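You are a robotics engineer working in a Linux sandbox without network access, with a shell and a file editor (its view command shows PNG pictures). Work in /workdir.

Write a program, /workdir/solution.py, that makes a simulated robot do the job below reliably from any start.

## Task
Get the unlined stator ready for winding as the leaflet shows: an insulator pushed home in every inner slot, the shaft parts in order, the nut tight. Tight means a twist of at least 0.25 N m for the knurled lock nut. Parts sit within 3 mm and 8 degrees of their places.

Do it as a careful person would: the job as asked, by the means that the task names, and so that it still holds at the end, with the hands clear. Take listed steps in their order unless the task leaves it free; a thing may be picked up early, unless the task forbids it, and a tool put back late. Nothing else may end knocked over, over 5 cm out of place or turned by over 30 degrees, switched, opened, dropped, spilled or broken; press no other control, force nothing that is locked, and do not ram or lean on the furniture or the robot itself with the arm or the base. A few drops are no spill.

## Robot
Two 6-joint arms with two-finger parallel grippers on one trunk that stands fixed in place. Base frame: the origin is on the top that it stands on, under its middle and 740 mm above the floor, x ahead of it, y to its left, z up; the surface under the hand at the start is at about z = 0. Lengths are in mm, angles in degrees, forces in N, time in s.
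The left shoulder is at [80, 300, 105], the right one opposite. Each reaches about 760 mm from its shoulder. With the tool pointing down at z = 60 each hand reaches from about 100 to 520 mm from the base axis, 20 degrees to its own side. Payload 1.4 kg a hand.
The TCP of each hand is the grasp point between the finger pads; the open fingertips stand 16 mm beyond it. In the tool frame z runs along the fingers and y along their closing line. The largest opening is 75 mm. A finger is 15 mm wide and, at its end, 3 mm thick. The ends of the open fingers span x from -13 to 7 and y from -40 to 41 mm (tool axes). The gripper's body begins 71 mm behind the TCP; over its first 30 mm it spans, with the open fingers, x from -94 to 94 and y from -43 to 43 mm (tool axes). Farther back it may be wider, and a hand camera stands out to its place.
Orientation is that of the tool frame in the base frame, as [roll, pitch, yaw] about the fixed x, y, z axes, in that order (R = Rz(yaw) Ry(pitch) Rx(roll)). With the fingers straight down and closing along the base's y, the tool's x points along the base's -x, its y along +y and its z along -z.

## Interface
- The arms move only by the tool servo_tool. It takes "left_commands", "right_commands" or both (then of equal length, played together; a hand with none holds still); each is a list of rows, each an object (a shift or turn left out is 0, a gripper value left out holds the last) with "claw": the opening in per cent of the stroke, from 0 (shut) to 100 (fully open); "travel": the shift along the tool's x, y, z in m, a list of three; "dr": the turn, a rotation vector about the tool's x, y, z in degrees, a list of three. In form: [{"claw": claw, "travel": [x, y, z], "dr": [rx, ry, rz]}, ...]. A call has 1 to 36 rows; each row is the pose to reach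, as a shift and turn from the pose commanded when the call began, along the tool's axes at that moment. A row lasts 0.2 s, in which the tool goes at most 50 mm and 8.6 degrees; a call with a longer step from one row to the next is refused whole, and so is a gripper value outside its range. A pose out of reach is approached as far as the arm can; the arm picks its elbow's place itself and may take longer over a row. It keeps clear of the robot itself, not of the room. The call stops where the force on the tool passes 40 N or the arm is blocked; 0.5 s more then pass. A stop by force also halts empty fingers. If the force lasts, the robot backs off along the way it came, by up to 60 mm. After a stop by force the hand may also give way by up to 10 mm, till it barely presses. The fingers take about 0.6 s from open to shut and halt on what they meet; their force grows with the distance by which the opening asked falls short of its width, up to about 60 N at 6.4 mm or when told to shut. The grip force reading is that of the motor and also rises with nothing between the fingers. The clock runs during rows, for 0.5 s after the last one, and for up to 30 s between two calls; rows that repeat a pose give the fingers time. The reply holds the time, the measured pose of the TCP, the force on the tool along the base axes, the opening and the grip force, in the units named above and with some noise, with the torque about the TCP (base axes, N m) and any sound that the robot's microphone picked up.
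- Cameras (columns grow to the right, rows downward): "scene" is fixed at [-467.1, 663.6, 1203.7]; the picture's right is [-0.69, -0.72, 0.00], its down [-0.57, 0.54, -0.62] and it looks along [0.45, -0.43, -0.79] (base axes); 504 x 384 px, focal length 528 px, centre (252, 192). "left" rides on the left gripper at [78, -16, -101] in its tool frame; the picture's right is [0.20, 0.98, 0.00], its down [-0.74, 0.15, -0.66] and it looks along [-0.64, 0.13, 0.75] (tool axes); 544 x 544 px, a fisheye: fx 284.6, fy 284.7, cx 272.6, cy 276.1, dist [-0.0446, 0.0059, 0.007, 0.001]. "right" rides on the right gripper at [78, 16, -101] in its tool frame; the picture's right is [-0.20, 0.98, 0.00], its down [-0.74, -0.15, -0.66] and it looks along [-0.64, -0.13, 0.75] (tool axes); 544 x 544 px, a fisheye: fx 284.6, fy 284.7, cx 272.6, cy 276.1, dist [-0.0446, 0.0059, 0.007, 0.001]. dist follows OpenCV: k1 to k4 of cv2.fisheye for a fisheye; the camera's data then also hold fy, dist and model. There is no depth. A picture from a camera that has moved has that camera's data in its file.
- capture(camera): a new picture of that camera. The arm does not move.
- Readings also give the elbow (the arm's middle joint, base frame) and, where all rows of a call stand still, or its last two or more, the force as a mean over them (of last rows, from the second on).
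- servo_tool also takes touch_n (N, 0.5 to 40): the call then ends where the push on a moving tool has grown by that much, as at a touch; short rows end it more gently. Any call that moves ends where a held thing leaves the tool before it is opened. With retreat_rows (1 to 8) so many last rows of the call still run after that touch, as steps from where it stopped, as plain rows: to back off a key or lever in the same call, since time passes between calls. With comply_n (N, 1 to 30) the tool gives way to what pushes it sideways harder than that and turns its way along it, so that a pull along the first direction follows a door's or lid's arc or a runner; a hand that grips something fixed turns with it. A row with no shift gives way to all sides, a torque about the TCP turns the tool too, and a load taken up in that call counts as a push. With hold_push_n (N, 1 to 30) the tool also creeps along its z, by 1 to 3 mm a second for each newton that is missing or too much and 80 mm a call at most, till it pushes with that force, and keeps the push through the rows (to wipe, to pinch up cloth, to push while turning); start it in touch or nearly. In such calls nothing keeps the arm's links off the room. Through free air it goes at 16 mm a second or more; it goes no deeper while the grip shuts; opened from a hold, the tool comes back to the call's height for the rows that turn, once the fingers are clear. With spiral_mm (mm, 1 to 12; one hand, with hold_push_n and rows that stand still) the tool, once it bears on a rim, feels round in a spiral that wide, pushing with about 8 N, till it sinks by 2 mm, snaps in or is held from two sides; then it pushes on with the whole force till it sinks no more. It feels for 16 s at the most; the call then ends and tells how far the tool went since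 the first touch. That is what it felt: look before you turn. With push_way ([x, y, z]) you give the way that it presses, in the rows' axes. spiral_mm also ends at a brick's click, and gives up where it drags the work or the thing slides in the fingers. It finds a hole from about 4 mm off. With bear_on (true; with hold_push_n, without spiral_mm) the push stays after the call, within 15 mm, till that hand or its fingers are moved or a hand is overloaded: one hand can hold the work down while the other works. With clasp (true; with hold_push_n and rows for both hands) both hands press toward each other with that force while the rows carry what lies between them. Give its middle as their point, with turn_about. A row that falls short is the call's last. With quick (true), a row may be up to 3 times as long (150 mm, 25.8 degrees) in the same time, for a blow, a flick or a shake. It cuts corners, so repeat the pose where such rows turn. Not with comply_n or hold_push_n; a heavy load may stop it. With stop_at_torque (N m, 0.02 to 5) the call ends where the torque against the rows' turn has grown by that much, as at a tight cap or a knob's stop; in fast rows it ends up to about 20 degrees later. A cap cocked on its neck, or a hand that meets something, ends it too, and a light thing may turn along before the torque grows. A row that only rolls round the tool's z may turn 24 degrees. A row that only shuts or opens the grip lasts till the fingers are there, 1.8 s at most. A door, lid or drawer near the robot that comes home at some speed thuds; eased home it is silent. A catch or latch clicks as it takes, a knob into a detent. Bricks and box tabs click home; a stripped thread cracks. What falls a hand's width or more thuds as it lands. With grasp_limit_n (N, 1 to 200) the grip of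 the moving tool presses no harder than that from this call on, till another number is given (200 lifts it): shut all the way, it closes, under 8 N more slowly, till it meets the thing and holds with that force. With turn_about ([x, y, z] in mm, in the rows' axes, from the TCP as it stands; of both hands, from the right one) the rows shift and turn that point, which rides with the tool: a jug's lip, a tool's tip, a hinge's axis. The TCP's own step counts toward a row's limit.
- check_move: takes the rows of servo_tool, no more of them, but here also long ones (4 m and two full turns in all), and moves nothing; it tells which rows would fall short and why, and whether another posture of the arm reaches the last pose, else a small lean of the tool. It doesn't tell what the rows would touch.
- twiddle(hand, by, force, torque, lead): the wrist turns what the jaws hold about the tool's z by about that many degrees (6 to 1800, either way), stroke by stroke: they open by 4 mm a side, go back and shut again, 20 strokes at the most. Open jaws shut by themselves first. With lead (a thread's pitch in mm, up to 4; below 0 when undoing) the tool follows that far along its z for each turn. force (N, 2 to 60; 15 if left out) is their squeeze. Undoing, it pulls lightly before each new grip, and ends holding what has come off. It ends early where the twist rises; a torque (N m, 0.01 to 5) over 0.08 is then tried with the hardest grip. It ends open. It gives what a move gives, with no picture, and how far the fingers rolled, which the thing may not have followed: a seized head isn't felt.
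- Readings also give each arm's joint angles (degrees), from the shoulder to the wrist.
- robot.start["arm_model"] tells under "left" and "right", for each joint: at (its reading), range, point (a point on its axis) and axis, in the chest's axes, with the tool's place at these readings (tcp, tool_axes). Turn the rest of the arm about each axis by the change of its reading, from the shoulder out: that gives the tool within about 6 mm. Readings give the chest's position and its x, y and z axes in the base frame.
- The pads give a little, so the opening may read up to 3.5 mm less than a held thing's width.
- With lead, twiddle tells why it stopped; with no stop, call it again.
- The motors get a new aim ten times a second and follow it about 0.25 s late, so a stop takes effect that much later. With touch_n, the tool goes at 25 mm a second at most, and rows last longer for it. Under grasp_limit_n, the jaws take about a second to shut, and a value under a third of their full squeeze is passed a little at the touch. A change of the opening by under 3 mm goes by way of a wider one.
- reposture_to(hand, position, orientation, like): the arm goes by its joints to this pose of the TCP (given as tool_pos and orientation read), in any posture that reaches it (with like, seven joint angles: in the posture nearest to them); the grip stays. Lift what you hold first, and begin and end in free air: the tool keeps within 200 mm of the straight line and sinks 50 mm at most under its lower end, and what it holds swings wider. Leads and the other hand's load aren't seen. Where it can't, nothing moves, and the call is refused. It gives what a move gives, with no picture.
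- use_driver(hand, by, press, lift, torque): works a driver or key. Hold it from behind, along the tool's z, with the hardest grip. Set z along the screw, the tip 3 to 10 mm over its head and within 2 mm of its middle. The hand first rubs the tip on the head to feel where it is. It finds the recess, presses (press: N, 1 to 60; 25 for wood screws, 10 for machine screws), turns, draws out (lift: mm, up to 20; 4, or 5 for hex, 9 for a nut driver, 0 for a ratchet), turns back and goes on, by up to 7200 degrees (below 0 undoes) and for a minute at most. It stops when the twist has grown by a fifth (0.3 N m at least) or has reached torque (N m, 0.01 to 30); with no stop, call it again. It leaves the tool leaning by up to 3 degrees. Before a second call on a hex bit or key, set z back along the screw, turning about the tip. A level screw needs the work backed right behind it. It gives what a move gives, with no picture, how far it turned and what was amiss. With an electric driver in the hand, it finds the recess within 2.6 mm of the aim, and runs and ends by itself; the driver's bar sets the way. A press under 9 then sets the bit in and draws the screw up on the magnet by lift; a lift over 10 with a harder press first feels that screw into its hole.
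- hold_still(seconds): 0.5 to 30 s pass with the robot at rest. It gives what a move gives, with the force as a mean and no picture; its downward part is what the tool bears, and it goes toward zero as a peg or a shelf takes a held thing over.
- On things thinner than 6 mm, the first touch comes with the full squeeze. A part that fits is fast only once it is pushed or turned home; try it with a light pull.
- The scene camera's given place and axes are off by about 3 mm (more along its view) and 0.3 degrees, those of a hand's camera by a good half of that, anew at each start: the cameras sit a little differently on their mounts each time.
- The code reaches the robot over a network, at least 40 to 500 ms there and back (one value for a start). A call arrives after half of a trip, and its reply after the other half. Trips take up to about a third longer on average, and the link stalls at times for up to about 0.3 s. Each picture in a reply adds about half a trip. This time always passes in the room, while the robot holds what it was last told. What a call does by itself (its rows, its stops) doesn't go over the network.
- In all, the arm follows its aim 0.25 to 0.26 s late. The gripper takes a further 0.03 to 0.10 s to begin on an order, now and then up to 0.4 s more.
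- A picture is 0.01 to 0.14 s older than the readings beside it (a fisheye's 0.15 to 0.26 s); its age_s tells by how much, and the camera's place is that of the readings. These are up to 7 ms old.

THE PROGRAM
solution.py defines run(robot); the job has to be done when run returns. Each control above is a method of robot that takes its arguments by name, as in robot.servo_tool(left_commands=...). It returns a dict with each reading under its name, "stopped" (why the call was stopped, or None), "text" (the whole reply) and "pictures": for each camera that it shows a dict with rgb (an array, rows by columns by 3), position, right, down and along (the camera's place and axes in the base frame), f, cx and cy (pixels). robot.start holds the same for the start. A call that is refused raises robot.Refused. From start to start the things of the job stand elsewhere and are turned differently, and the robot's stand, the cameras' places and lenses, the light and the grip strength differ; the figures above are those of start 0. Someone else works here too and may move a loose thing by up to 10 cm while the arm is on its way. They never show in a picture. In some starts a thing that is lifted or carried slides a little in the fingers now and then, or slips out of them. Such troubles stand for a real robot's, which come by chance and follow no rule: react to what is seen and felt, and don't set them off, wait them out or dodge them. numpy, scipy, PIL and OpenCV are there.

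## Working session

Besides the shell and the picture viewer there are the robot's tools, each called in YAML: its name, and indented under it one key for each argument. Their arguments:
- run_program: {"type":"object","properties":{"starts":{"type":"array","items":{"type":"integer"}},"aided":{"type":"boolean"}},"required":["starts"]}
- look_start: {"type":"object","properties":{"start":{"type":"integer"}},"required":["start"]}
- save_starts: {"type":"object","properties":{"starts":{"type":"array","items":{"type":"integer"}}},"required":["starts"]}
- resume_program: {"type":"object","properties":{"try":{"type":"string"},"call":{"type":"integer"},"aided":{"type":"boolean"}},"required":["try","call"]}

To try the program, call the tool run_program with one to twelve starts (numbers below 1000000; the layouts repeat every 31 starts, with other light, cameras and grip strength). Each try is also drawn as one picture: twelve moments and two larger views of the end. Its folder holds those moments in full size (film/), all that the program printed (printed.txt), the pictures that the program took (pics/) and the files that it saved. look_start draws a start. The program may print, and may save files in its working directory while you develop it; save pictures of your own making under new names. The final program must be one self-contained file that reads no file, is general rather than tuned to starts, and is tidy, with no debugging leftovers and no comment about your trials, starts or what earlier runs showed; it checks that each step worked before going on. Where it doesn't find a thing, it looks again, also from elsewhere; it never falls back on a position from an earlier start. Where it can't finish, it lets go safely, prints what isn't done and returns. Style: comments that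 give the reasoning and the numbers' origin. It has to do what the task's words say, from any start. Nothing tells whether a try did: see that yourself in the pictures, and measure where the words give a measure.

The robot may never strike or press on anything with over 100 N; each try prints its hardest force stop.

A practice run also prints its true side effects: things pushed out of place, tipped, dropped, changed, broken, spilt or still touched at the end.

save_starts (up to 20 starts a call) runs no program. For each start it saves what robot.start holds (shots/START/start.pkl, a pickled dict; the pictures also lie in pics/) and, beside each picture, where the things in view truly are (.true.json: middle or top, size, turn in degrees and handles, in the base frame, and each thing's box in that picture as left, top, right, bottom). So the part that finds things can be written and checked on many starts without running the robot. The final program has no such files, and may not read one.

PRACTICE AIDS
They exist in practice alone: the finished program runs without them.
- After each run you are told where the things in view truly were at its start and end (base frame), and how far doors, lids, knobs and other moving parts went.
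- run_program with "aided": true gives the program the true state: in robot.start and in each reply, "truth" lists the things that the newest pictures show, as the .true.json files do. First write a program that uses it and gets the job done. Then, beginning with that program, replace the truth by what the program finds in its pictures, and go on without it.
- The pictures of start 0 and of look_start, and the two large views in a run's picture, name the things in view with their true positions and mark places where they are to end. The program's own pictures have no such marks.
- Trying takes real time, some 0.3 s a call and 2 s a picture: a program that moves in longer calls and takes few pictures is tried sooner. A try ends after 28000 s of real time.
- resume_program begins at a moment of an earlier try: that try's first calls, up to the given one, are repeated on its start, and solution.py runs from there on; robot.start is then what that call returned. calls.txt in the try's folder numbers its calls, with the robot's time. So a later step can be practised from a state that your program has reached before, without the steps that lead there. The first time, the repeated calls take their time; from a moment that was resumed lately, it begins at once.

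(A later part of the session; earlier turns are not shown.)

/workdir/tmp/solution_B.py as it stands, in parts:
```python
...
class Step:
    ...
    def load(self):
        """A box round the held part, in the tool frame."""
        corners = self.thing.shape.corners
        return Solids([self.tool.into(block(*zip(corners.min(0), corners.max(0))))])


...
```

run_program:
  starts: [100,101,102,103,104,105,106,107,108,109,110,111]
  aided: false

```text
start 100: the program ran to its end; ended at 1503 s after 827 calls; force stops 0; side effects: none; picture: runs/032_start100/film.png
truly, at the start (base frame, mm): slot insulator middle [162.0, 403.0, 16.0], turned -3.0 degrees; slot insulator middle [320.0, 372.0, 16.0], turned 91.0 degrees; slot insulator middle [162.0, 288.0, 16.0], turned -67.0 degrees; slot insulator middle [151.0, 248.0, 16.0], turned 115.0 degrees; slot insulator middle [351.0, 263.0, 16.0], turned -13.0 degrees; slot insulator middle [224.0, 195.0, 28.0], turned -8.0 degrees; slot insulator middle [306.0, 157.0, 16.0], turned 88.0 degrees; slot insulator middle [176.0, -80.0, 16.0], turned 152.0 degrees; slot insulator middle [231.0, -124.0, 28.0], turned 0.0 degrees; slot insulator middle [231.0, -158.0, 28.0], turned 0.0 degrees; slot insulator middle [231.0, -192.0, 28.0], turned 0.0 degrees; slot insulator middle [231.0, -226.0, 28.0], turned 0.0 degrees; slot insulator middle [356.0, -250.0, 16.0], turned 157.0 degrees; slot insulator middle [284.0, -304.0, 16.0], turned 179.0 degrees; red hub guard middle [336.0, 221.0, 6.0], turned 112.0 degrees; brass shaft spacer middle [291.0, 489.0, 17.0], turned 27.0 degrees
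truly, at the end (base frame, mm): slot insulator middle [307.0, 80.0, 73.0], turned 61.0 degrees; slot insulator middle [267.0, 83.0, 73.0], turned 112.0 degrees; slot insulator middle [251.0, 71.0, 73.0], turned 138.0 degrees; slot insulator middle [282.0, -5.0, 73.0], turned -92.0 degrees; slot insulator middle [240.0, 33.0, 73.0], turned -171.0 degrees; slot insulator middle [303.0, -2.0, 73.0], turned -68.0 degrees; slot insulator middle [319.0, 10.0, 73.0], turned -42.0 degrees; slot insulator middle [322.0, 67.0, 73.0], turned 36.0 degrees; slot insulator middle [241.0, 53.0, 73.0], turned 164.0 degrees; slot insulator middle [288.0, 86.0, 73.0], turned 87.0 degrees; slot insulator middle [263.0, 0.0, 73.0], turned -119.0 degrees; slot insulator middle [248.0, 14.0, 73.0], turned -145.0 degrees; red hub guard middle [285.0, 41.0, 84.0], turned 51.0 degrees; brass shaft spacer middle [285.0, 41.0, 107.0], turned -52.0 degrees; green index plate middle [285.0, 40.0, 129.0], turned -107.0 degrees; black shaft collar middle [285.0, 40.0, 144.0], turned -124.0 degrees
the insulator didn't go into slot 12
The stator is ready for winding.

start 101: the program ran to its end; ended at 1282 s after 809 calls; force stops 0; side effects: none; picture: runs/032_start101/film.png
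truly, at the start (base frame, mm): slot insulator middle [202.0, 440.0, 16.0], turned 170.0 degrees; slot insulator middle [327.0, 340.0, 16.0], turned -2.0 degrees; slot insulator middle [235.0, 311.0, 28.0], turned -2.0 degrees; slot insulator middle [234.0, 277.0, 28.0], turned -2.0 degrees; slot insulator middle [164.0, 229.0, 16.0], turned -161.0 degrees; slot insulator middle [186.0, 170.0, 6.0], turned -85.0 degrees; slot insulator middle [303.0, 145.0, 16.0], turned -162.0 degrees; slot insulator middle [182.0, 36.0, 16.0], turned 124.0 degrees; slot insulator middle [154.0, -2.0, 16.0], turned 161.0 degrees; slot insulator middle [221.0, -143.0, 28.0], turned 3.0 degrees; slot insulator middle [290.0, -189.0, 16.0], turned -136.0 degrees; slot insulator middle [224.0, -211.0, 28.0], turned 3.0 degrees; slot insulator middle [372.0, -277.0, 16.0], turned 24.0 degrees; slot insulator middle [224.0, -383.0, 16.0], turned -157.0 degrees; red hub guard middle [138.0, 94.0, 6.0], turned 6.0 degrees; brass shaft spacer middle [396.0, 321.0, 17.0], turned -136.0 degrees
truly, at the end (base frame, mm): slot insulator middle [307.0, 81.0, 73.0], turned 60.0 degrees; slot insulator middle [248.0, 14.0, 73.0], turned -144.0 degrees; slot insulator middle [240.0, 33.0, 73.0], turned -170.0 degrees; slot insulator middle [330.0, 48.0, 73.0], turned 10.0 degrees; slot insulator middle [267.0, 83.0, 73.0], turned 112.0 degrees; slot insulator middle [288.0, 86.0, 73.0], turned 87.0 degrees; slot insulator middle [282.0, -5.0, 73.0], turned -93.0 degrees; slot insulator middle [302.0, -2.0, 73.0], turned -68.0 degrees; slot insulator middle [322.0, 67.0, 73.0], turned 35.0 degrees; slot insulator middle [251.0, 71.0, 73.0], turned 139.0 degrees; slot insulator middle [263.0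, 1.0, 73.0], turned -119.0 degrees; slot insulator middle [329.0, 28.0, 73.0], turned -16.0 degrees; slot insulator middle [319.0, 10.0, 73.0], turned -42.0 degrees; slot insulator middle [241.0, 53.0, 73.0], turned 164.0 degrees; red hub guard middle [285.0, 40.0, 84.0], turned 55.0 degrees; brass shaft spacer middle [285.0, 41.0, 107.0], turned 169.0 degrees
the insulator didn't go into slot 4
the insulator didn't go into slot 6
The stator is ready for winding.

start 102: the program ran to its end; ended at 1510 s after 920 calls; force stops 0; side effects: none; picture: runs/032_start102/film.png
truly, at the start (base frame, mm): slot insulator middle [262.0, 542.0, 16.0], turned 79.0 degrees; slot insulator middle [186.0, 480.0, 16.0], turned -92.0 degrees; slot insulator middle [240.0, 443.0, 28.0], turned 3.0 degrees; slot insulator middle [186.0, 410.0, 16.0], turned -98.0 degrees; slot insulator middle [335.0, 435.0, 6.0], turned -41.0 degrees; slot insulator middle [292.0, 310.0, 6.0], turned -23.0 degrees; slot insulator middle [161.0, 263.0, 16.0], turned 108.0 degrees; slot insulator middle [131.0, 119.0, 16.0], turned 154.0 degrees; slot insulator middle [328.0, 66.0, 16.0], turned -177.0 degrees; slot insulator middle [171.0, -23.0, 28.0], turned -31.0 degrees; slot insulator middle [153.0, -52.0, 28.0], turned -31.0 degrees; slot insulator middle [136.0, -81.0, 28.0], turned -31.0 degrees; slot insulator middle [295.0, -166.0, 11.0], turned 20.0 degrees; slot insulator middle [371.0, -177.0, 16.0], turned 115.0 degrees; red hub guard middle [325.0, 357.0, 6.0], turned -106.0 degrees; brass shaft spacer middle [143.0, 516.0, 17.0], turned 172.0 degrees
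truly, at the end (base frame, mm): slot insulator middle [303.0, 148.0, 73.0], turned -68.0 degrees; slot insulator middle [263.0, 150.0, 73.0], turned -120.0 degrees; slot insulator middle [319.0, 160.0, 73.0], turned -42.0 degrees; slot insulator middle [322.0, 217.0, 73.0], turned 35.0 degrees; slot insulator middle [241.0, 203.0, 73.0], turned 165.0 degrees; slot insulator middle [251.0, 221.0, 73.0], turned 138.0 degrees; slot insulator middle [240.0, 183.0, 73.0], turned -170.0 degrees; slot insulator middle [307.0, 231.0, 73.0], turned 61.0 degrees; slot insulator middle [288.0, 236.0, 73.0], turned 87.0 degrees; slot insulator middle [282.0, 145.0, 73.0], turned -93.0 degrees; slot insulator middle [329.0, 178.0, 73.0], turned -16.0 degrees; slot insulator middle [330.0, 198.0, 73.0], turned 10.0 degrees; slot insulator middle [267.0, 233.0, 73.0], turned 112.0 degrees; slot insulator middle [248.0, 164.0, 73.0], turned -145.0 degrees; red hub guard middle [285.0, 191.0, 84.0], turned -134.0 degrees; brass shaft spacer middle [285.0, 190.0, 107.0], turned 145.0 degrees
the right arm would come too near the robot itself
the right hand has no clear way
the right hand has no clear way
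The stator is ready for winding.

start 103: the program ran to its end; ended at 1592 s after 856 calls; force stops 0; side effects: none; picture: runs/032_start103/film.png
truly, at the start (base frame, mm): slot insulator middle [268.0, 407.0, 16.0], turned -155.0 degrees; slot insulator middle [339.0, 300.0, 16.0], turned -177.0 degrees; slot insulator middle [301.0, 277.0, 16.0], turned -170.0 degrees; slot insulator middle [355.0, 219.0, 16.0], turned -154.0 degrees; slot insulator middle [398.0, 185.0, 16.0], turned 20.0 degrees; slot insulator middle [344.0, 118.0, 28.0], turned -160.0 degrees; slot insulator middle [183.0, -73.0, 16.0], turned 37.0 degrees; slot insulator middle [292.0, -109.0, 6.0], turned 153.0 degrees; slot insulator middle [231.0, -174.0, 28.0], turned 0.0 degrees; slot insulator middle [293.0, -215.0, 6.0], turned -99.0 degrees; slot insulator middle [231.0, -242.0, 28.0], turned 0.0 degrees; slot insulator middle [363.0, -249.0, 16.0], turned 152.0 degrees; slot insulator middle [339.0, -284.0, 26.0], turned -154.0 degrees; slot insulator middle [229.0, -436.0, 16.0], turned 35.0 degrees; red hub guard middle [357.0, 121.0, 6.0], turned -90.0 degrees; brass shaft spacer middle [410.0, -69.0, 17.0], turned -131.0 degrees
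truly, at the end (base frame, mm): slot insulator middle [241.0, 3.0, 73.0], turned 164.0 degrees; slot insulator middle [250.0, 21.0, 73.0], turned 140.0 degrees; slot insulator middle [267.0, 33.0, 73.0], turned 113.0 degrees; slot insulator middle [322.0, 17.0, 73.0], turned 36.0 degrees; slot insulator middle [283.0, -55.0, 73.0], turned -92.0 degrees; slot insulator middle [287.0, 36.0, 73.0], turned 88.0 degrees; slot insulator middle [247.0, -36.0, 73.0], turned -146.0 degrees; slot insulator middle [319.0, -40.0, 73.0], turned -42.0 degrees; slot insulator middle [330.0, -2.0, 73.0], turned 10.0 degrees; slot insulator middle [307.0, 31.0, 73.0], turned 62.0 degrees; slot insulator middle [329.0, -22.0, 73.0], turned -16.0 degrees; slot insulator middle [240.0, -17.0, 73.0], turned -170.0 degrees; slot insulator middle [263.0, -50.0, 73.0], turned -119.0 degrees; slot insulator middle [303.0, -52.0, 73.0], turned -67.0 degrees; red hub guard middle [285.0, -9.0, 84.0], turned 1.0 degrees; brass shaft spacer middle [285.0, -10.0, 107.0], turned -131.0 degrees
the insulator has moved in the jaws
The stator is ready for winding.

start 104: the program ran to its end; ended at 1201 s after 727 calls; force stops 0; side effects: none; picture: runs/032_start104/film.png
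truly, at the start (base frame, mm): slot insulator middle [312.0, 526.0, 16.0], turned 51.0 degrees; slot insulator middle [171.0, 479.0, 16.0], turned 32.0 degrees; slot insulator middle [231.0, 456.0, 28.0], turned 0.0 degrees; slot insulator middle [267.0, 438.0, 16.0], turned -127.0 degrees; slot insulator middle [160.0, 396.0, 16.0], turned -165.0 degrees; slot insulator middle [292.0, 355.0, 16.0], turned -42.0 degrees; slot insulator middle [395.0, 316.0, 16.0], turned -36.0 degrees; slot insulator middle [178.0, 299.0, 16.0], turned 138.0 degrees; slot insulator middle [163.0, -14.0, 16.0], turned -145.0 degrees; slot insulator middle [231.0, -42.0, 28.0], turned 0.0 degrees; slot insulator middle [231.0, -76.0, 28.0], turned 0.0 degrees; slot insulator middle [282.0, -94.0, 16.0], turned -33.0 degrees; slot insulator middle [170.0, -181.0, 16.0], turned -143.0 degrees; red hub guard middle [245.0, 593.0, 6.0], turned 16.0 degrees; brass shaft spacer middle [109.0, 564.0, 17.0], turned -74.0 degrees; green index plate middle [334.0, -166.0, 5.0], turned 119.0 degrees
truly, at the end (base frame, mm): slot insulator middle [248.0, 164.0, 73.0], turned -144.0 degrees; slot insulator middle [241.0, 203.0, 73.0], turned 164.0 degrees; slot insulator middle [240.0, 183.0, 73.0], turned -170.0 degrees; slot insulator middle [303.0, 148.0, 73.0], turned -67.0 degrees; slot insulator middle [319.0, 160.0, 73.0], turned -41.0 degrees; slot insulator middle [268.0, 233.0, 73.0], turned 113.0 degrees; slot insulator middle [282.0, 145.0, 73.0], turned -94.0 degrees; slot insulator middle [263.0, 150.0, 73.0], turned -119.0 degrees; slot insulator middle [307.0, 231.0, 73.0], turned 59.0 degrees; slot insulator middle [288.0, 236.0, 73.0], turned 87.0 degrees; slot insulator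 middle [329.0, 178.0, 73.0], turned -15.0 degrees; slot insulator middle [251.0, 221.0, 73.0], turned 139.0 degrees; red hub guard middle [285.0, 191.0, 84.0], turned -23.0 degrees; brass shaft spacer middle [285.0, 191.0, 107.0], turned -103.0 degrees; green index plate middle [285.0, 191.0, 129.0], turned -159.0 degrees; black shaft collar middle [285.0, 191.0, 144.0], turned -137.0 degrees
The stator is ready for winding.

start 105: the program ran to its end; ended at 1561 s after 912 calls; force stops 0; side effects: none; picture: runs/032_start105/film.png
truly, at the start (base frame, mm): slot insulator middle [137.0, 236.0, 16.0], turned 30.0 degrees; slot insulator middle [313.0, 204.0, 16.0], turned -85.0 degrees; slot insulator middle [274.0, 175.0, 16.0], turned 141.0 degrees; slot insulator middle [390.0, 132.0, 16.0], turned 103.0 degrees; slot insulator middle [415.0, 91.0, 16.0], turned 89.0 degrees; slot insulator middle [380.0, 45.0, 16.0], turned -178.0 degrees; slot insulator middle [157.0, -56.0, 16.0], turned -153.0 degrees; slot insulator middle [150.0, -150.0, 16.0], turned 163.0 degrees; slot insulator middle [303.0, -239.0, 6.0], turned 100.0 degrees; slot insulator middle [234.0, -303.0, 28.0], turned 1.0 degrees; slot insulator middle [234.0, -337.0, 28.0], turned 1.0 degrees; slot insulator middle [235.0, -371.0, 28.0], turned 1.0 degrees; slot insulator middle [288.0, -392.0, 16.0], turned 117.0 degrees; slot insulator middle [301.0, -472.0, 16.0], turned 121.0 degrees; red hub guard middle [380.0, -60.0, 6.0], turned 138.0 degrees; brass shaft spacer middle [90.0, 170.0, 17.0], turned 68.0 degrees
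truly, at the end (base frame, mm): slot insulator middle [307.0, -69.0, 73.0], turned 61.0 degrees; slot insulator middle [282.0, -155.0, 73.0], turned -93.0 degrees; slot insulator middle [287.0, -64.0, 73.0], turned 87.0 degrees; slot insulator middle [240.0, -117.0, 73.0], turned -171.0 degrees; slot insulator middle [241.0, -97.0, 73.0], turned 164.0 degrees; slot insulator middle [263.0, -149.0, 73.0], turned -118.0 degrees; slot insulator middle [248.0, -136.0, 73.0], turned -144.0 degrees; slot insulator middle [330.0, -102.0, 73.0], turned 10.0 degrees; slot insulator middle [322.0, -83.0, 73.0], turned 35.0 degrees; slot insulator middle [329.0, -122.0, 73.0], turned -16.0 degrees; slot insulator middle [267.0, -67.0, 73.0], turned 112.0 degrees; slot insulator middle [319.0, -140.0, 73.0], turned -41.0 degrees; slot insulator middle [303.0, -152.0, 73.0], turned -67.0 degrees; slot insulator middle [251.0, -79.0, 73.0], turned 138.0 degrees; red hub guard middle [285.0, -109.0, 84.0], turned 174.0 degrees; brass shaft spacer middle [285.0, -109.0, 107.0], turned 36.0 degrees
the insulator didn't go into slot 2
the stator didn't show where it was, and has been looked at again
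the insulator didn't go into slot 6
the insulator didn't go into slot 3
the insulator didn't go into slot 3
the insulator didn't go into slot 3
The stator is ready for winding.

start 106: the program ran to its end; ended at 1321 s after 724 calls; force stops 0; side effects: none; picture: runs/032_start106/film.png
truly, at the start (base frame, mm): slot insulator middle [226.0, 383.0, 16.0], turned 114.0 degrees; slot insulator middle [377.0, 307.0, 16.0], turned 15.0 degrees; slot insulator middle [216.0, 262.0, 28.0], turned -5.0 degrees; slot insulator middle [297.0, 223.0, 16.0], turned 55.0 degrees; slot insulator middle [210.0, 195.0, 28.0], turned -5.0 degrees; slot insulator middle [377.0, 140.0, 16.0], turned -156.0 degrees; slot insulator middle [318.0, 118.0, 16.0], turned -137.0 degrees; slot insulator middle [166.0, -143.0, 16.0], turned -37.0 degrees; slot insulator middle [267.0, -134.0, 16.0], turned 45.0 degrees; slot insulator middle [231.0, -242.0, 28.0], turned 0.0 degrees; slot insulator middle [231.0, -276.0, 28.0], turned 0.0 degrees; slot insulator middle [216.0, -383.0, 16.0], turned 114.0 degrees; slot insulator middle [307.0, -407.0, 16.0], turned 132.0 degrees; red hub guard middle [121.0, -163.0, 6.0], turned -112.0 degrees; green index plate middle [141.0, -419.0, 5.0], turned 114.0 degrees; black shaft collar middle [357.0, -277.0, 10.0], turned 60.0 degrees
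truly, at the end (base frame, mm): slot insulator middle [307.0, 31.0, 73.0], turned 63.0 degrees; slot insulator middle [330.0, -2.0, 73.0], turned 9.0 degrees; slot insulator middle [248.0, -36.0, 73.0], turned -145.0 degrees; slot insulator middle [240.0, -17.0, 73.0], turned -172.0 degrees; slot insulator middle [283.0, -55.0, 73.0], turned -93.0 degrees; slot insulator middle [267.0, 33.0, 73.0], turned 112.0 degrees; slot insulator middle [287.0, 36.0, 73.0], turned 88.0 degrees; slot insulator middle [241.0, 3.0, 73.0], turned 164.0 degrees; slot insulator middle [322.0, 17.0, 73.0], turned 35.0 degrees; slot insulator middle [303.0, -52.0, 73.0], turned -67.0 degrees; slot insulator middle [329.0, -22.0, 73.0], turned -16.0 degrees; slot insulator middle [319.0, -40.0, 73.0], turned -42.0 degrees; slot insulator middle [251.0, 21.0, 73.0], turned 138.0 degrees; slot insulator middle [263.0, -49.0, 73.0], turned -119.0 degrees; red hub guard middle [285.0, -10.0, 84.0], turned -70.0 degrees; brass shaft spacer middle [285.0, -9.0, 107.0], turned 129.0 degrees
The stator is ready for winding.

start 107: the program ran to its end; ended at 1549 s after 860 calls; force stops 0; side effects: none; picture: runs/032_start107/film.png
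truly, at the start (base frame, mm): slot insulator middle [179.0, 459.0, 16.0], turned 140.0 degrees; slot insulator middle [440.0, 373.0, 16.0], turned 170.0 degrees; slot insulator middle [328.0, 360.0, 16.0], turned 20.0 degrees; slot insulator middle [407.0, 303.0, 16.0], turned 0.0 degrees; slot insulator middle [283.0, 263.0, 6.0], turned 79.0 degrees; slot insulator middle [163.0, 149.0, 16.0], turned -72.0 degrees; slot insulator middle [398.0, 57.0, 16.0], turned -80.0 degrees; slot insulator middle [141.0, -43.0, 16.0], turned -12.0 degrees; slot insulator middle [177.0, -70.0, 6.0], turned -78.0 degrees; slot insulator middle [219.0, -95.0, 28.0], turned -10.0 degrees; slot insulator middle [213.0, -128.0, 28.0], turned -10.0 degrees; slot insulator middle [207.0, -162.0, 28.0], turned -10.0 degrees; slot insulator middle [202.0, -195.0, 28.0], turned -10.0 degrees; slot insulator middle [245.0, -240.0, 6.0], turned 109.0 degrees; red hub guard middle [428.0, 423.0, 6.0], turned -78.0 degrees; brass shaft spacer middle [129.0, 453.0, 17.0], turned 65.0 degrees
truly, at the end (base frame, mm): slot insulator middle [263.0, 50.0, 73.0], turned -119.0 degrees; slot insulator middle [240.0, 83.0, 73.0], turned -170.0 degrees; slot insulator middle [241.0, 103.0, 73.0], turned 164.0 degrees; slot insulator middle [251.0, 121.0, 73.0], turned 138.0 degrees; slot insulator middle [248.0, 64.0, 73.0], turned -145.0 degrees; slot insulator middle [307.0, 131.0, 73.0], turned 61.0 degrees; slot insulator middle [319.0, 60.0, 73.0], turned -42.0 degrees; slot insulator middle [288.0, 136.0, 73.0], turned 87.0 degrees; slot insulator middle [329.0, 78.0, 73.0], turned -17.0 degrees; slot insulator middle [303.0, 48.0, 73.0], turned -67.0 degrees; slot insulator middle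 [283.0, 45.0, 73.0], turned -93.0 degrees; slot insulator middle [268.0, 133.0, 73.0], turned 113.0 degrees; red hub guard middle [285.0, 91.0, 84.0], turned -131.0 degrees; brass shaft spacer middle [285.0, 90.0, 107.0], turned 72.0 degrees; green index plate middle [285.0, 91.0, 129.0], turned 177.0 degrees; black shaft collar middle [285.0, 90.0, 144.0], turned 48.0 degrees
the insulator didn't go into slot 11
The stator is ready for winding.

start 108: the program ran to its end; ended at 1310 s after 777 calls; force stops 0; side effects: none; picture: runs/032_start108/film.png
truly, at the start (base frame, mm): slot insulator middle [317.0, 389.0, 16.0], turned -147.0 degrees; slot insulator middle [276.0, 357.0, 16.0], turned -107.0 degrees; slot insulator middle [291.0, 297.0, 16.0], turned -34.0 degrees; slot insulator middle [183.0, 266.0, 16.0], turned 56.0 degrees; slot insulator middle [231.0, 238.0, 28.0], turned 0.0 degrees; slot insulator middle [171.0, 209.0, 16.0], turned -133.0 degrees; slot insulator middle [388.0, 169.0, 16.0], turned -169.0 degrees; slot insulator middle [394.0, 47.0, 16.0], turned -172.0 degrees; slot insulator middle [276.0, -99.0, 16.0], turned -135.0 degrees; slot insulator middle [179.0, -160.0, 16.0], turned 42.0 degrees; slot insulator middle [353.0, -190.0, 16.0], turned -96.0 degrees; slot insulator middle [284.0, -247.0, 16.0], turned -175.0 degrees; slot insulator middle [208.0, -332.0, 16.0], turned 124.0 degrees; red hub guard middle [302.0, 198.0, 6.0], turned 176.0 degrees; brass shaft spacer middle [369.0, 241.0, 17.0], turned 134.0 degrees; green index plate middle [391.0, -216.0, 5.0], turned 146.0 degrees
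truly, at the end (base frame, mm): slot insulator middle [268.0, 83.0, 73.0], turned 112.0 degrees; slot insulator middle [263.0, 0.0, 73.0], turned -118.0 degrees; slot insulator middle [322.0, 67.0, 73.0], turned 36.0 degrees; slot insulator middle [329.0, 28.0, 73.0], turned -16.0 degrees; slot insulator middle [248.0, 14.0, 73.0], turned -145.0 degrees; slot insulator middle [307.0, 80.0, 73.0], turned 61.0 degrees; slot insulator middle [240.0, 33.0, 73.0], turned -170.0 degrees; slot insulator middle [288.0, 86.0, 73.0], turned 87.0 degrees; slot insulator middle [330.0, 48.0, 73.0], turned 10.0 degrees; slot insulator middle [251.0, 71.0, 73.0], turned 138.0 degrees; slot insulator middle [241.0, 53.0, 73.0], turned 164.0 degrees; slot insulator middle [303.0, -2.0, 73.0], turned -68.0 degrees; slot insulator middle [283.0, -5.0, 73.0], turned -94.0 degrees; slot insulator middle [319.0, 10.0, 73.0], turned -42.0 degrees; red hub guard middle [285.0, 40.0, 84.0], turned 121.0 degrees; brass shaft spacer middle [285.0, 40.0, 107.0], turned 52.0 degrees
the nut's thread didn't take
The stator is ready for winding.

start 109: the program ran to its end; ended at 2481 s after 1122 calls; force stops 0; side effects: none; picture: runs/032_start109/film.png
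truly, at the start (base frame, mm): slot insulator middle [226.0, 361.0, 16.0], turned -99.0 degrees; slot insulator middle [325.0, 254.0, 16.0], turned -152.0 degrees; slot insulator middle [112.0, 177.0, 6.0], turned 98.0 degrees; slot insulator middle [234.0, 182.0, 16.0], turned -45.0 degrees; slot insulator middle [132.0, 138.0, 16.0], turned -45.0 degrees; slot insulator middle [105.0, 91.0, 16.0], turned 81.0 degrees; slot insulator middle [181.0, 70.0, 28.0], turned 0.0 degrees; slot insulator middle [321.0, 40.0, 16.0], turned 173.0 degrees; slot insulator middle [128.0, -22.0, 16.0], turned 145.0 degrees; slot insulator middle [116.0, -223.0, 16.0], turned -159.0 degrees; slot insulator middle [179.0, -284.0, 28.0], turned -4.0 degrees; slot insulator middle [177.0, -318.0, 28.0], turned -4.0 degrees; slot insulator middle [330.0, -486.0, 6.0], turned 129.0 degrees; red hub guard middle [310.0, -53.0, 6.0], turned -135.0 degrees; brass shaft spacer middle [283.0, 189.0, 17.0], turned 149.0 degrees; green index plate middle [375.0, -425.0, 5.0], turned 150.0 degrees
truly, at the end (base frame, mm): slot insulator middle [190.0, -67.0, 73.0], turned -170.0 degrees; slot insulator middle [272.0, -33.0, 73.0], turned 37.0 degrees; slot insulator middle [232.0, -105.0, 73.0], turned -94.0 degrees; slot insulator middle [198.0, -86.0, 73.0], turned -144.0 degrees; slot insulator middle [280.0, -52.0, 73.0], turned 10.0 degrees; slot insulator middle [201.0, -29.0, 73.0], turned 138.0 degrees; slot insulator middle [217.0, -17.0, 73.0], turned 112.0 degrees; slot insulator middle [269.0, -90.0, 73.0], turned -41.0 degrees; slot insulator middle [257.0, -19.0, 73.0], turned 61.0 degrees; slot insulator middle [213.0, -99.0, 73.0], turned -119.0 degrees; slot insulator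 middle [252.0, -102.0, 73.0], turned -67.0 degrees; slot insulator middle [191.0, -47.0, 73.0], turned 164.0 degrees; slot insulator middle [237.0, -14.0, 73.0], turned 87.0 degrees; red hub guard middle [235.0, -60.0, 84.0], turned 128.0 degrees; brass shaft spacer middle [235.0, -59.0, 107.0], turned -175.0 degrees; green index plate middle [235.0, -59.0, 129.0], turned -159.0 degrees
the right arm would come too near the robot itself
the right arm would come too near the robot itself
the right arm would come too near the robot itself
the right arm would come too near the robot itself
the right arm would come too near the robot itself
the right arm stopped: right hand out of reach, approached as far as the arm can
the right arm would come too near the robot itself
the right arm would come too near the robot itself
the right arm would come too near the robot itself
the right arm would come too near the robot itself
the right arm stopped: right hand out of reach, approached as far as the arm can
the right arm would come too near the robot itself
the right arm would come too near the robot itself
the right arm would come too near the robot itself
the right arm would come too near the robot itself
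the right arm would come too near the robot itself
the right arm would come too near the robot itself
the right arm would come too near the robot itself
the right arm would come too near the robot itself
the jaws didn't close on the insulator
something is in the right hand's way
something is in the right hand's way
something is in the right hand's way
something is in the right hand's way
The stator is ready for winding.

start 110: the program ran to its end; ended at 1285 s after 730 calls; force stops 0; side effects: none; picture: runs/032_start110/film.png
truly, at the start (base frame, mm): slot insulator middle [148.0, 636.0, 16.0], turned -114.0 degrees; slot insulator middle [279.0, 583.0, 16.0], turned -64.0 degrees; slot insulator middle [141.0, 538.0, 16.0], turned 25.0 degrees; slot insulator middle [188.0, 511.0, 16.0], turned -157.0 degrees; slot insulator middle [231.0, 488.0, 28.0], turned 0.0 degrees; slot insulator middle [176.0, 384.0, 16.0], turned -26.0 degrees; slot insulator middle [391.0, 295.0, 26.0], turned 136.0 degrees; slot insulator middle [297.0, 159.0, 16.0], turned 74.0 degrees; slot insulator middle [125.0, 125.0, 28.0], turned -4.0 degrees; slot insulator middle [394.0, 88.0, 16.0], turned 14.0 degrees; slot insulator middle [121.0, 57.0, 28.0], turned -4.0 degrees; slot insulator middle [119.0, 23.0, 28.0], turned -4.0 degrees; slot insulator middle [117.0, -11.0, 28.0], turned -4.0 degrees; slot insulator middle [307.0, -96.0, 16.0], turned -86.0 degrees; red hub guard middle [315.0, 194.0, 6.0], turned -151.0 degrees; brass shaft spacer middle [76.0, 528.0, 17.0], turned 166.0 degrees
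truly, at the end (base frame, mm): slot insulator middle [240.0, 283.0, 73.0], turned -170.0 degrees; slot insulator middle [303.0, 248.0, 73.0], turned -68.0 degrees; slot insulator middle [263.0, 251.0, 73.0], turned -119.0 degrees; slot insulator middle [329.0, 278.0, 73.0], turned -16.0 degrees; slot insulator middle [241.0, 303.0, 73.0], turned 163.0 degrees; slot insulator middle [251.0, 321.0, 73.0], turned 138.0 degrees; slot insulator middle [288.0, 336.0, 73.0], turned 87.0 degrees; slot insulator middle [319.0, 260.0, 73.0], turned -42.0 degrees; slot insulator middle [268.0, 333.0, 73.0], turned 112.0 degrees; slot insulator middle [247.0, 264.0, 73.0], turned -144.0 degrees; slot insulator middle [282.0, 245.0, 73.0], turned -94.0 degrees; red hub guard middle [285.0, 291.0, 84.0], turned 47.0 degrees; brass shaft spacer middle [285.0, 291.0, 107.0], turned 151.0 degrees; green index plate middle [285.0, 291.0, 129.0], turned -28.0 degrees; black shaft collar middle [285.0, 290.0, 144.0], turned 39.0 degrees; knurled lock nut middle [285.0, 291.0, 161.0], turned -82.0 degrees
The stator is ready for winding.

start 111: the program ran to its end; ended at 1672 s after 1077 calls; force stops 0; side effects: none; picture: runs/032_start111/film.png
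truly, at the start (base frame, mm): slot insulator middle [290.0, 426.0, 11.0], turned -180.0 degrees; slot insulator middle [289.0, 360.0, 16.0], turned -114.0 degrees; slot insulator middle [231.0, 322.0, 28.0], turned 0.0 degrees; slot insulator middle [355.0, 307.0, 16.0], turned 112.0 degrees; slot insulator middle [190.0, 254.0, 16.0], turned 92.0 degrees; slot insulator middle [156.0, 201.0, 16.0], turned -120.0 degrees; slot insulator middle [411.0, 91.0, 16.0], turned -47.0 degrees; slot insulator middle [177.0, 32.0, 16.0], turned 93.0 degrees; slot insulator middle [265.0, -38.0, 28.0], turned -179.0 degrees; slot insulator middle [304.0, -93.0, 16.0], turned 66.0 degrees; slot insulator middle [252.0, -170.0, 28.0], turned -13.0 degrees; slot insulator middle [356.0, -201.0, 16.0], turned 64.0 degrees; slot insulator middle [294.0, -302.0, 16.0], turned 98.0 degrees; red hub guard middle [410.0, 433.0, 6.0], turned 112.0 degrees; brass shaft spacer middle [348.0, 543.0, 17.0], turned 96.0 degrees; green index plate middle [302.0, 210.0, 5.0], turned -74.0 degrees
truly, at the end (base frame, mm): slot insulator middle [240.0, 82.0, 73.0], turned -169.0 degrees; slot insulator middle [250.0, 120.0, 73.0], turned 140.0 degrees; slot insulator middle [306.0, 131.0, 73.0], turned 61.0 degrees; slot insulator middle [263.0, 50.0, 73.0], turned -118.0 degrees; slot insulator middle [322.0, 117.0, 73.0], turned 36.0 degrees; slot insulator middle [283.0, 45.0, 73.0], turned -92.0 degrees; slot insulator middle [329.0, 79.0, 73.0], turned -15.0 degrees; slot insulator middle [319.0, 60.0, 73.0], turned -41.0 degrees; slot insulator middle [248.0, 63.0, 73.0], turned -145.0 degrees; slot insulator middle [330.0, 99.0, 73.0], turned 10.0 degrees; slot insulator middle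 [287.0, 136.0, 73.0], turned 87.0 degrees; slot insulator middle [-60.0, -548.0, 6.0], turned -152.0 degrees; slot insulator middle [241.0, 103.0, 73.0], turned 164.0 degrees; slot insulator middle [303.0, 48.0, 73.0], turned -67.0 degrees; red hub guard middle [410.0, 433.0, 6.0], turned 112.0 degrees; brass shaft spacer middle [348.0, 543.0, 17.0], turned 96.0 degrees
the insulator didn't go into slot 11
the insulator didn't go into slot 7
no insulator is to be seen
no insulator is to be seen
no insulator is to be seen
no insulator is to be seen
Not done: line 1 of the slots; push the insulators home; put on the red hub guard; put on the brass spacer; put on the green index plate; put on the black collar; put on the lock nut; tighten the nut
```

```bash
cd /workdir; ls runs/032_start111 | head; ls runs/032_start111/film; ls runs/032_start111/pics | wc -l; head -5 runs/032_start111/calls.txt; grep -n -i -E "left the|thud|stop" runs/032_start111/calls.txt | head; tail -5 runs/032_start110/calls.txt | cut -c1-300
```

```text
calls.txt
film
film.png
pics
printed.txt
solution.py
00_0s.png
01_52s.png
02_96s.png
03_173s.png
04_248s.png
05_380s.png
06_525s.png
07_763s.png
08_922s.png
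09_1160s.png
10_1389s.png
11_1672s.png
468
1 0.1 s check_move
2 1.5 s servo_tool
3 1.6 s check_move
4 4.6 s servo_tool
5 4.7 s check_move
726 1278.2 s check_move
727 1281.5 s servo_tool
728 1281.7 s capture
729 1282.5 s check_move
730 1284.5 s servo_tool
```

View /workdir/runs/032_start111/film.png

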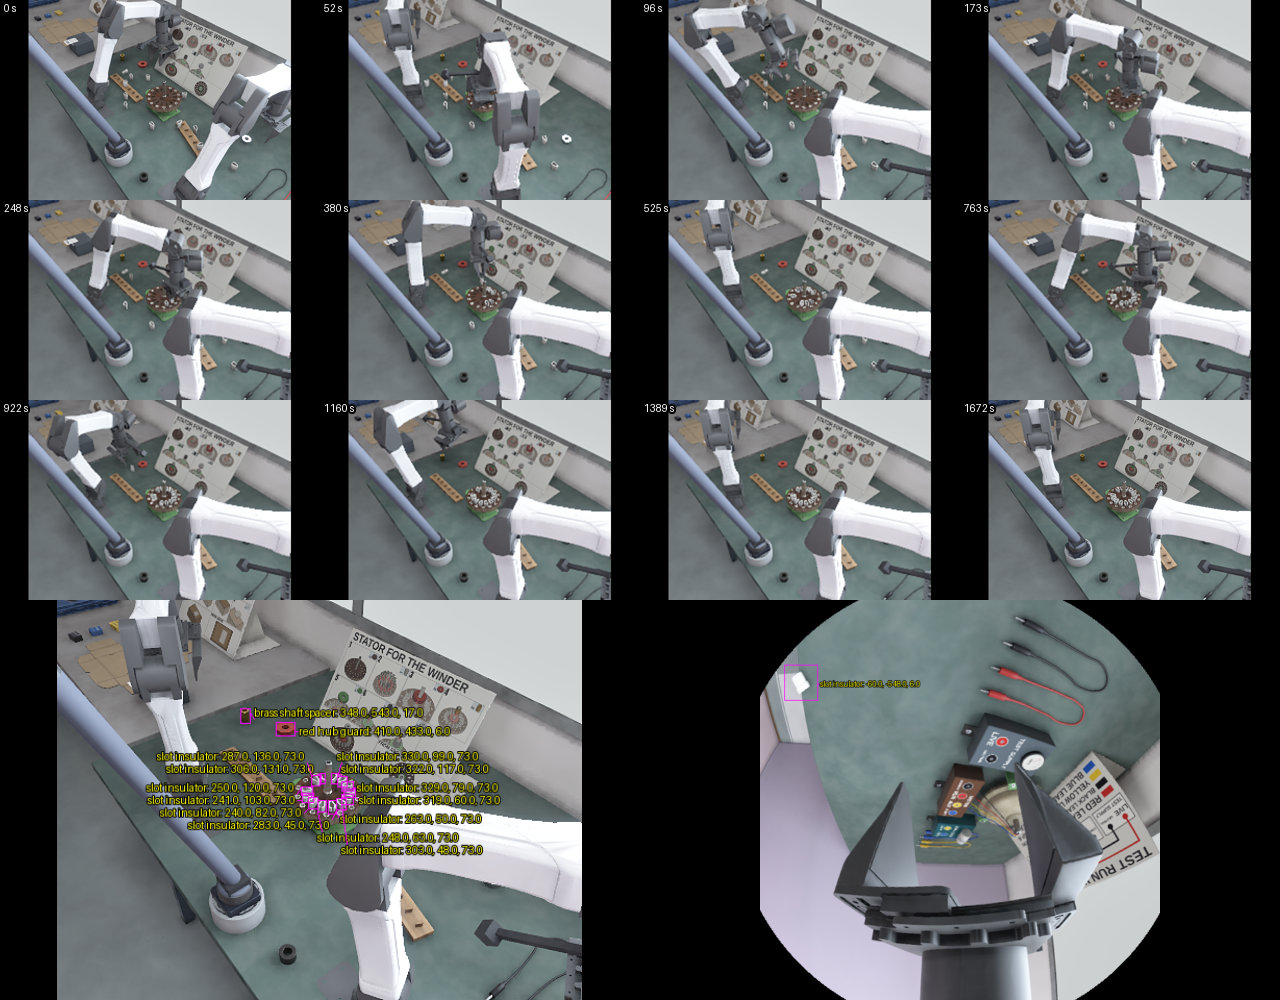

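```bash
cd /workdir; export OMP_NUM_THREADS=1; python3 - <<'E'
import pickle,numpy as np,glob,json
np.set_printoptions(suppress=True,precision=0)
st=pickle.load(open('tmp/st_49.pkl','rb'))
print([(i,p[0].round().tolist()) for i,p,f,n in st['things']])
E
ls shots 2>/dev/null | tr '\n' ' '; ls runs/032_start111/pics | head -12; cat runs/032_start111/pics/$(ls runs/032_start111/pics | grep json | sed -n 5p) | head -c 600
```

```text
[(0, [409.0, 434.0, 0.0]), (1, [347.0, 544.0, 0.0]), (2, [302.0, 211.0, 0.0]), (5, [257.0, -171.0, 12.0]), (5, [235.0, 323.0, 12.0]), (5, [353.0, 312.0, 0.0]), (5, [190.0, 259.0, 0.0]), (5, [274.0, 428.0, 6.0]), (5, [414.0, 89.0, 0.0]), (5, [163.0, 395.0, 0.0]), (5, [154.0, 198.0, 0.0]), (5, [359.0, -197.0, 0.0]), (5, [287.0, 358.0, 0.0]), (5, [307.0, -89.0, 0.0]), (5, [178.0, 37.0, 0.0]), (5, [262.0, -38.0, 12.0]), (5, [294.0, -298.0, 0.0]), (4, [436.0, -248.0, 0.0]), (3, [19.0, -136.0, 0.0])]
0 1 10 11 12 13 14 15 16 17 18 19 2 20 21 22 23 24 25 26 27 28 29 3 30 4 5 6 7 8 9 000_left.json
000_left.png
000_right.json
000_right.png
000_scene.json
000_scene.png
008_left.json
008_left.png
011_left.json
011_left.png
015_left.json
015_left.png
{"position": [184.5, 175.7, 287.9], "right": [0.4954, 0.8667, -0.0582], "down": [0.4986, -0.2289, 0.8361], "along": [0.7113, -0.4432, -0.5456], "f": 284.6, "cx": 272.6, "cy": 276.1, "fy": 284.7, "dist": [-0.0446, 0.0059, 0.007, 0.001], "model": "fisheye", "age_s": 0.254}
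```

```bash
cd /workdir; export OMP_NUM_THREADS=1; python3 - <<'E'
import glob,json
T={int(l.split()[0]):l.split()[1] for l in open('runs/032_start111/calls.txt')}
out=[]
for f in sorted(glob.glob('runs/032_start111/pics/*.json'),key=lambda f:int(f.split('/')[-1].split('_')[0])):
    n=int(f.split('/')[-1].split('_')[0])
    if 120<n<760:
        p=json.load(open(f))['position']; out.append('%d%s t%.0f (%d,%d,%d)'%(n,f.split('_')[-1][0].upper(),float(T.get(n,0)),*p))
print(' | '.join(out))
E
```

```text
123R t158 (156,57,290) | 126R t162 (235,2,309) | 129R t165 (203,-21,264) | 133R t173 (213,-10,301) | 136R t175 (306,-62,280) | 143L t188 (161,301,201) | 152L t205 (276,145,293) | 155L t210 (286,134,261) | 173L t233 (405,240,175) | 181L t246 (269,65,292) | 184L t250 (279,57,252) | 197L t273 (224,179,179) | 205L t287 (256,139,285) | 208L t289 (265,127,257) | 225L t321 (190,289,186) | 235L t338 (238,87,279) | 238L t340 (245,78,248) | 255L t370 (336,7,208) | 266L t386 (257,63,291) | 269L t392 (273,50,251) | 286L t418 (293,414,203) | 294L t429 (299,82,306) | 298L t438 (307,76,259) | 313L t461 (67,372,176) | 322L t475 (162,166,285) | 325L t479 (162,166,241) | 340L t504 (295,-146,201) | 351L t525 (291,86,311) | 354L t531 (299,78,260) | 367L t549 (161,126,182) | 375L t562 (192,3,287) | 378L t564 (198,-9,239) | 396R t594 (284,-325,209) | 403R t604 (305,80,320) | 406R t611 (308,80,272) | 418R t632 (312,73,322) | 421R t637 (311,76,272) | 434R t658 (339,-221,212) | 442R t668 (262,79,326) | 445R t670 (266,85,282) | 461R t705 (236,-145,218) | 471R t720 (265,64,325) | 474R t726 (265,66,279) | 487R t742 (266,64,329) | 490R t748 (264,65,282) | 507L t786 (187,170,298) | 510L t789 (192,157,279) | 513L t800 (165,84,289) | 516L t802 (354,153,181) | 527L t848 (248,127,274) | 530L t851 (258,116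,246) | 546L t880 (216,400,169) | 553L t889 (212,137,168) | 564L t936 (21,95,151) | 568L t939 (89,213,214) | 571L t945 (71,224,203) | 574L t949 (24,145,202) | 577L t952 (45,89,149) | 588L t997 (332,349,213) | 597L t1007 (369,314,194) | 600L t1012 (249,328,214) | 603L t1016 (236,314,199) | 606L t1024 (310,263,198) | 610L t1027 (369,377,191) | 632L t1062 (213,402,212) | 635L t1068 (205,384,200) | 638L t1078 (295,370,198) | 642L t1081 (191,457,168) | 650L t1094 (419,92,156) | 659L t1111 (375,279,157) | 662L t1114 (376,270,156) | 672L t1129 (422,265,200) | 682L t1142 (361,295,206) | 685L t1145 (421,218,201) | 695L t1155 (269,109,325) | 698L t1158 (267,106,282) | 715L t1174 (186,170,301) | 718L t1175 (190,158,280) | 721L t1179 (163,85,290) | 724L t1182 (255,250,277) | 727L t1185 (220,152,310) | 732L t1188 (230,278,289) | 735L t1190 (178,173,287) | 738L t1193 (81,-13,322) | 741L t1198 (315,43,318) | 744L t1201 (414,263,323) | 747L t1203 (354,499,323) | 750L t1206 (-43,499,314) | 753L t1208 (113,523,311) | 757L t1216 (240,433,309)
```

```bash
cd /workdir; export OMP_NUM_THREADS=1; sed -n 474,508p runs/032_start111/calls.txt | tr '\n' ';'; python3 - <<'E'
import cv2,numpy as np
ims=[]
for n in ['471_right','474_right','487_right','490_right','507_left','510_left']:
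    im=cv2.imread('runs/032_start111/pics/%s.png'%n)
    c=im[60:400,110:450]; c=cv2.resize(c,(510,510),interpolation=cv2.INTER_CUBIC); cv2.putText(c,n,(4,20),0,0.7,(0,255,255),2); ims.append(c)
cv2.imwrite('tmp/a.png',np.vstack([np.hstack(ims[:3]),np.hstack(ims[3:])]))
E
```

```text
474 726.3 s servo_tool;475 727.2 s servo_tool;476 728.8 s servo_tool;477 729.0 s check_move;478 731.2 s servo_tool;479 731.3 s capture;480 731.6 s check_move;481 733.0 s servo_tool;482 733.1 s capture;483 733.8 s check_move;484 736.0 s servo_tool;485 738.0 s servo_tool;486 740.0 s servo_tool;487 742.0 s servo_tool;488 745.2 s servo_tool;489 746.8 s servo_tool;490 748.1 s servo_tool;491 749.3 s servo_tool;492 750.7 s servo_tool;493 753.1 s servo_tool;494 754.4 s servo_tool;495 762.7 s check_move;496 768.1 s servo_tool;497 768.2 s capture;498 768.4 s check_move;499 771.1 s servo_tool;500 772.2 s servo_tool;501 773.8 s servo_tool;502 774.0 s check_move;503 780.2 s servo_tool;504 780.3 s capture;505 780.9 s check_move;506 783.6 s servo_tool;507 785.5 s servo_tool;508 786.5 s servo_tool;
```

View /workdir/tmp/a.png

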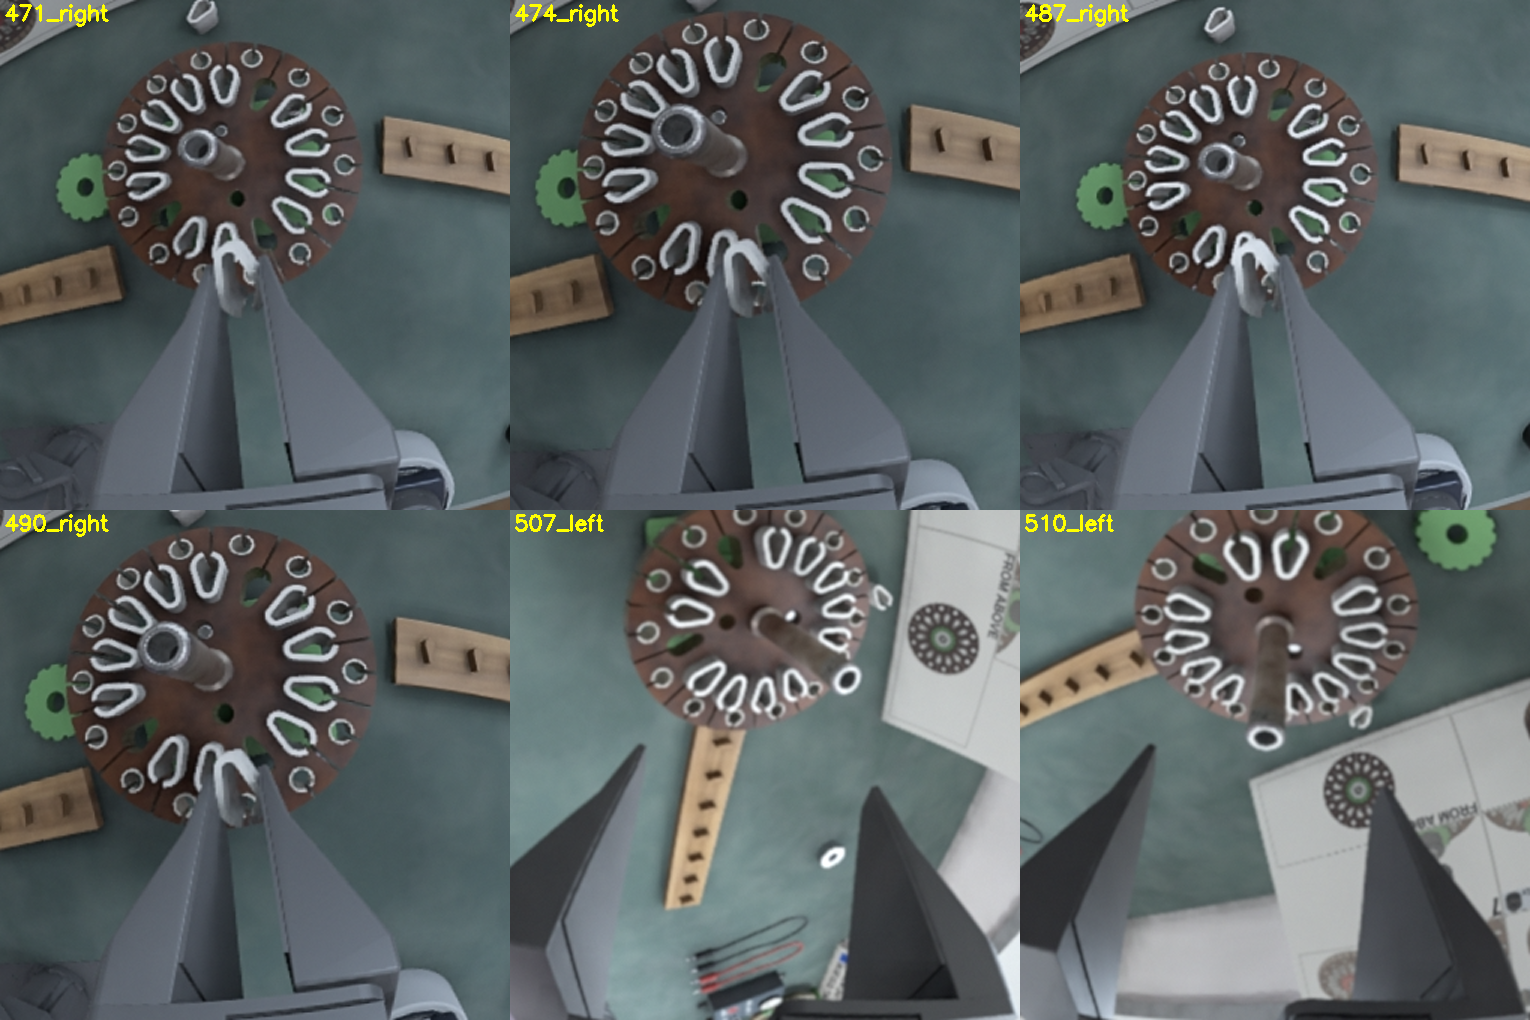

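```bash
cd /workdir; export OMP_NUM_THREADS=1; python3 - <<'E'
import cv2,numpy as np,glob
fs=sorted(glob.glob('runs/032_start111/pics/*.png'),key=lambda f:int(f.split('/')[-1].split('_')[0]))[3:]
caps=[l.split() for l in open('runs/032_start111/calls.txt') if 'capture' in l]
print(len(fs),len(caps))
for f,c in zip(fs,caps):
    n=int(f.split('/')[-1].split('_')[0])
    if 440<n<520: print(f[-13:],c[:2],end=' | ')
R=[(f,c) for f,c in zip(fs,caps) if 'right' in f and int(f.split('/')[-1].split('_')[0])>490][:12]
ims=[]
for f,c in R:
    im=cv2.resize(cv2.imread(f),(380,380),interpolation=cv2.INTER_AREA); cv2.putText(im,f[-13:-4]+' t'+c[1],(4,20),0,0.6,(0,255,255),2); ims.append(im)
cv2.imwrite('tmp/a.png',np.vstack([np.hstack(ims[i:i+4]) for i in (0,4,8)]))
E
```

```text
231 231
442_right.png ['398', '599.6'] | 445_right.png ['401', '601.4'] | 461_right.png ['416', '628.8'] | 471_right.png ['426', '646.5'] | 474_right.png ['429', '648.2'] | 487_right.png ['441', '668.2'] | 490_right.png ['444', '669.9'] | /507_left.png ['460', '704.4'] | /510_left.png ['463', '707.7'] | /513_left.png ['466', '711.2'] | /516_left.png ['469', '716.9'] | 
```

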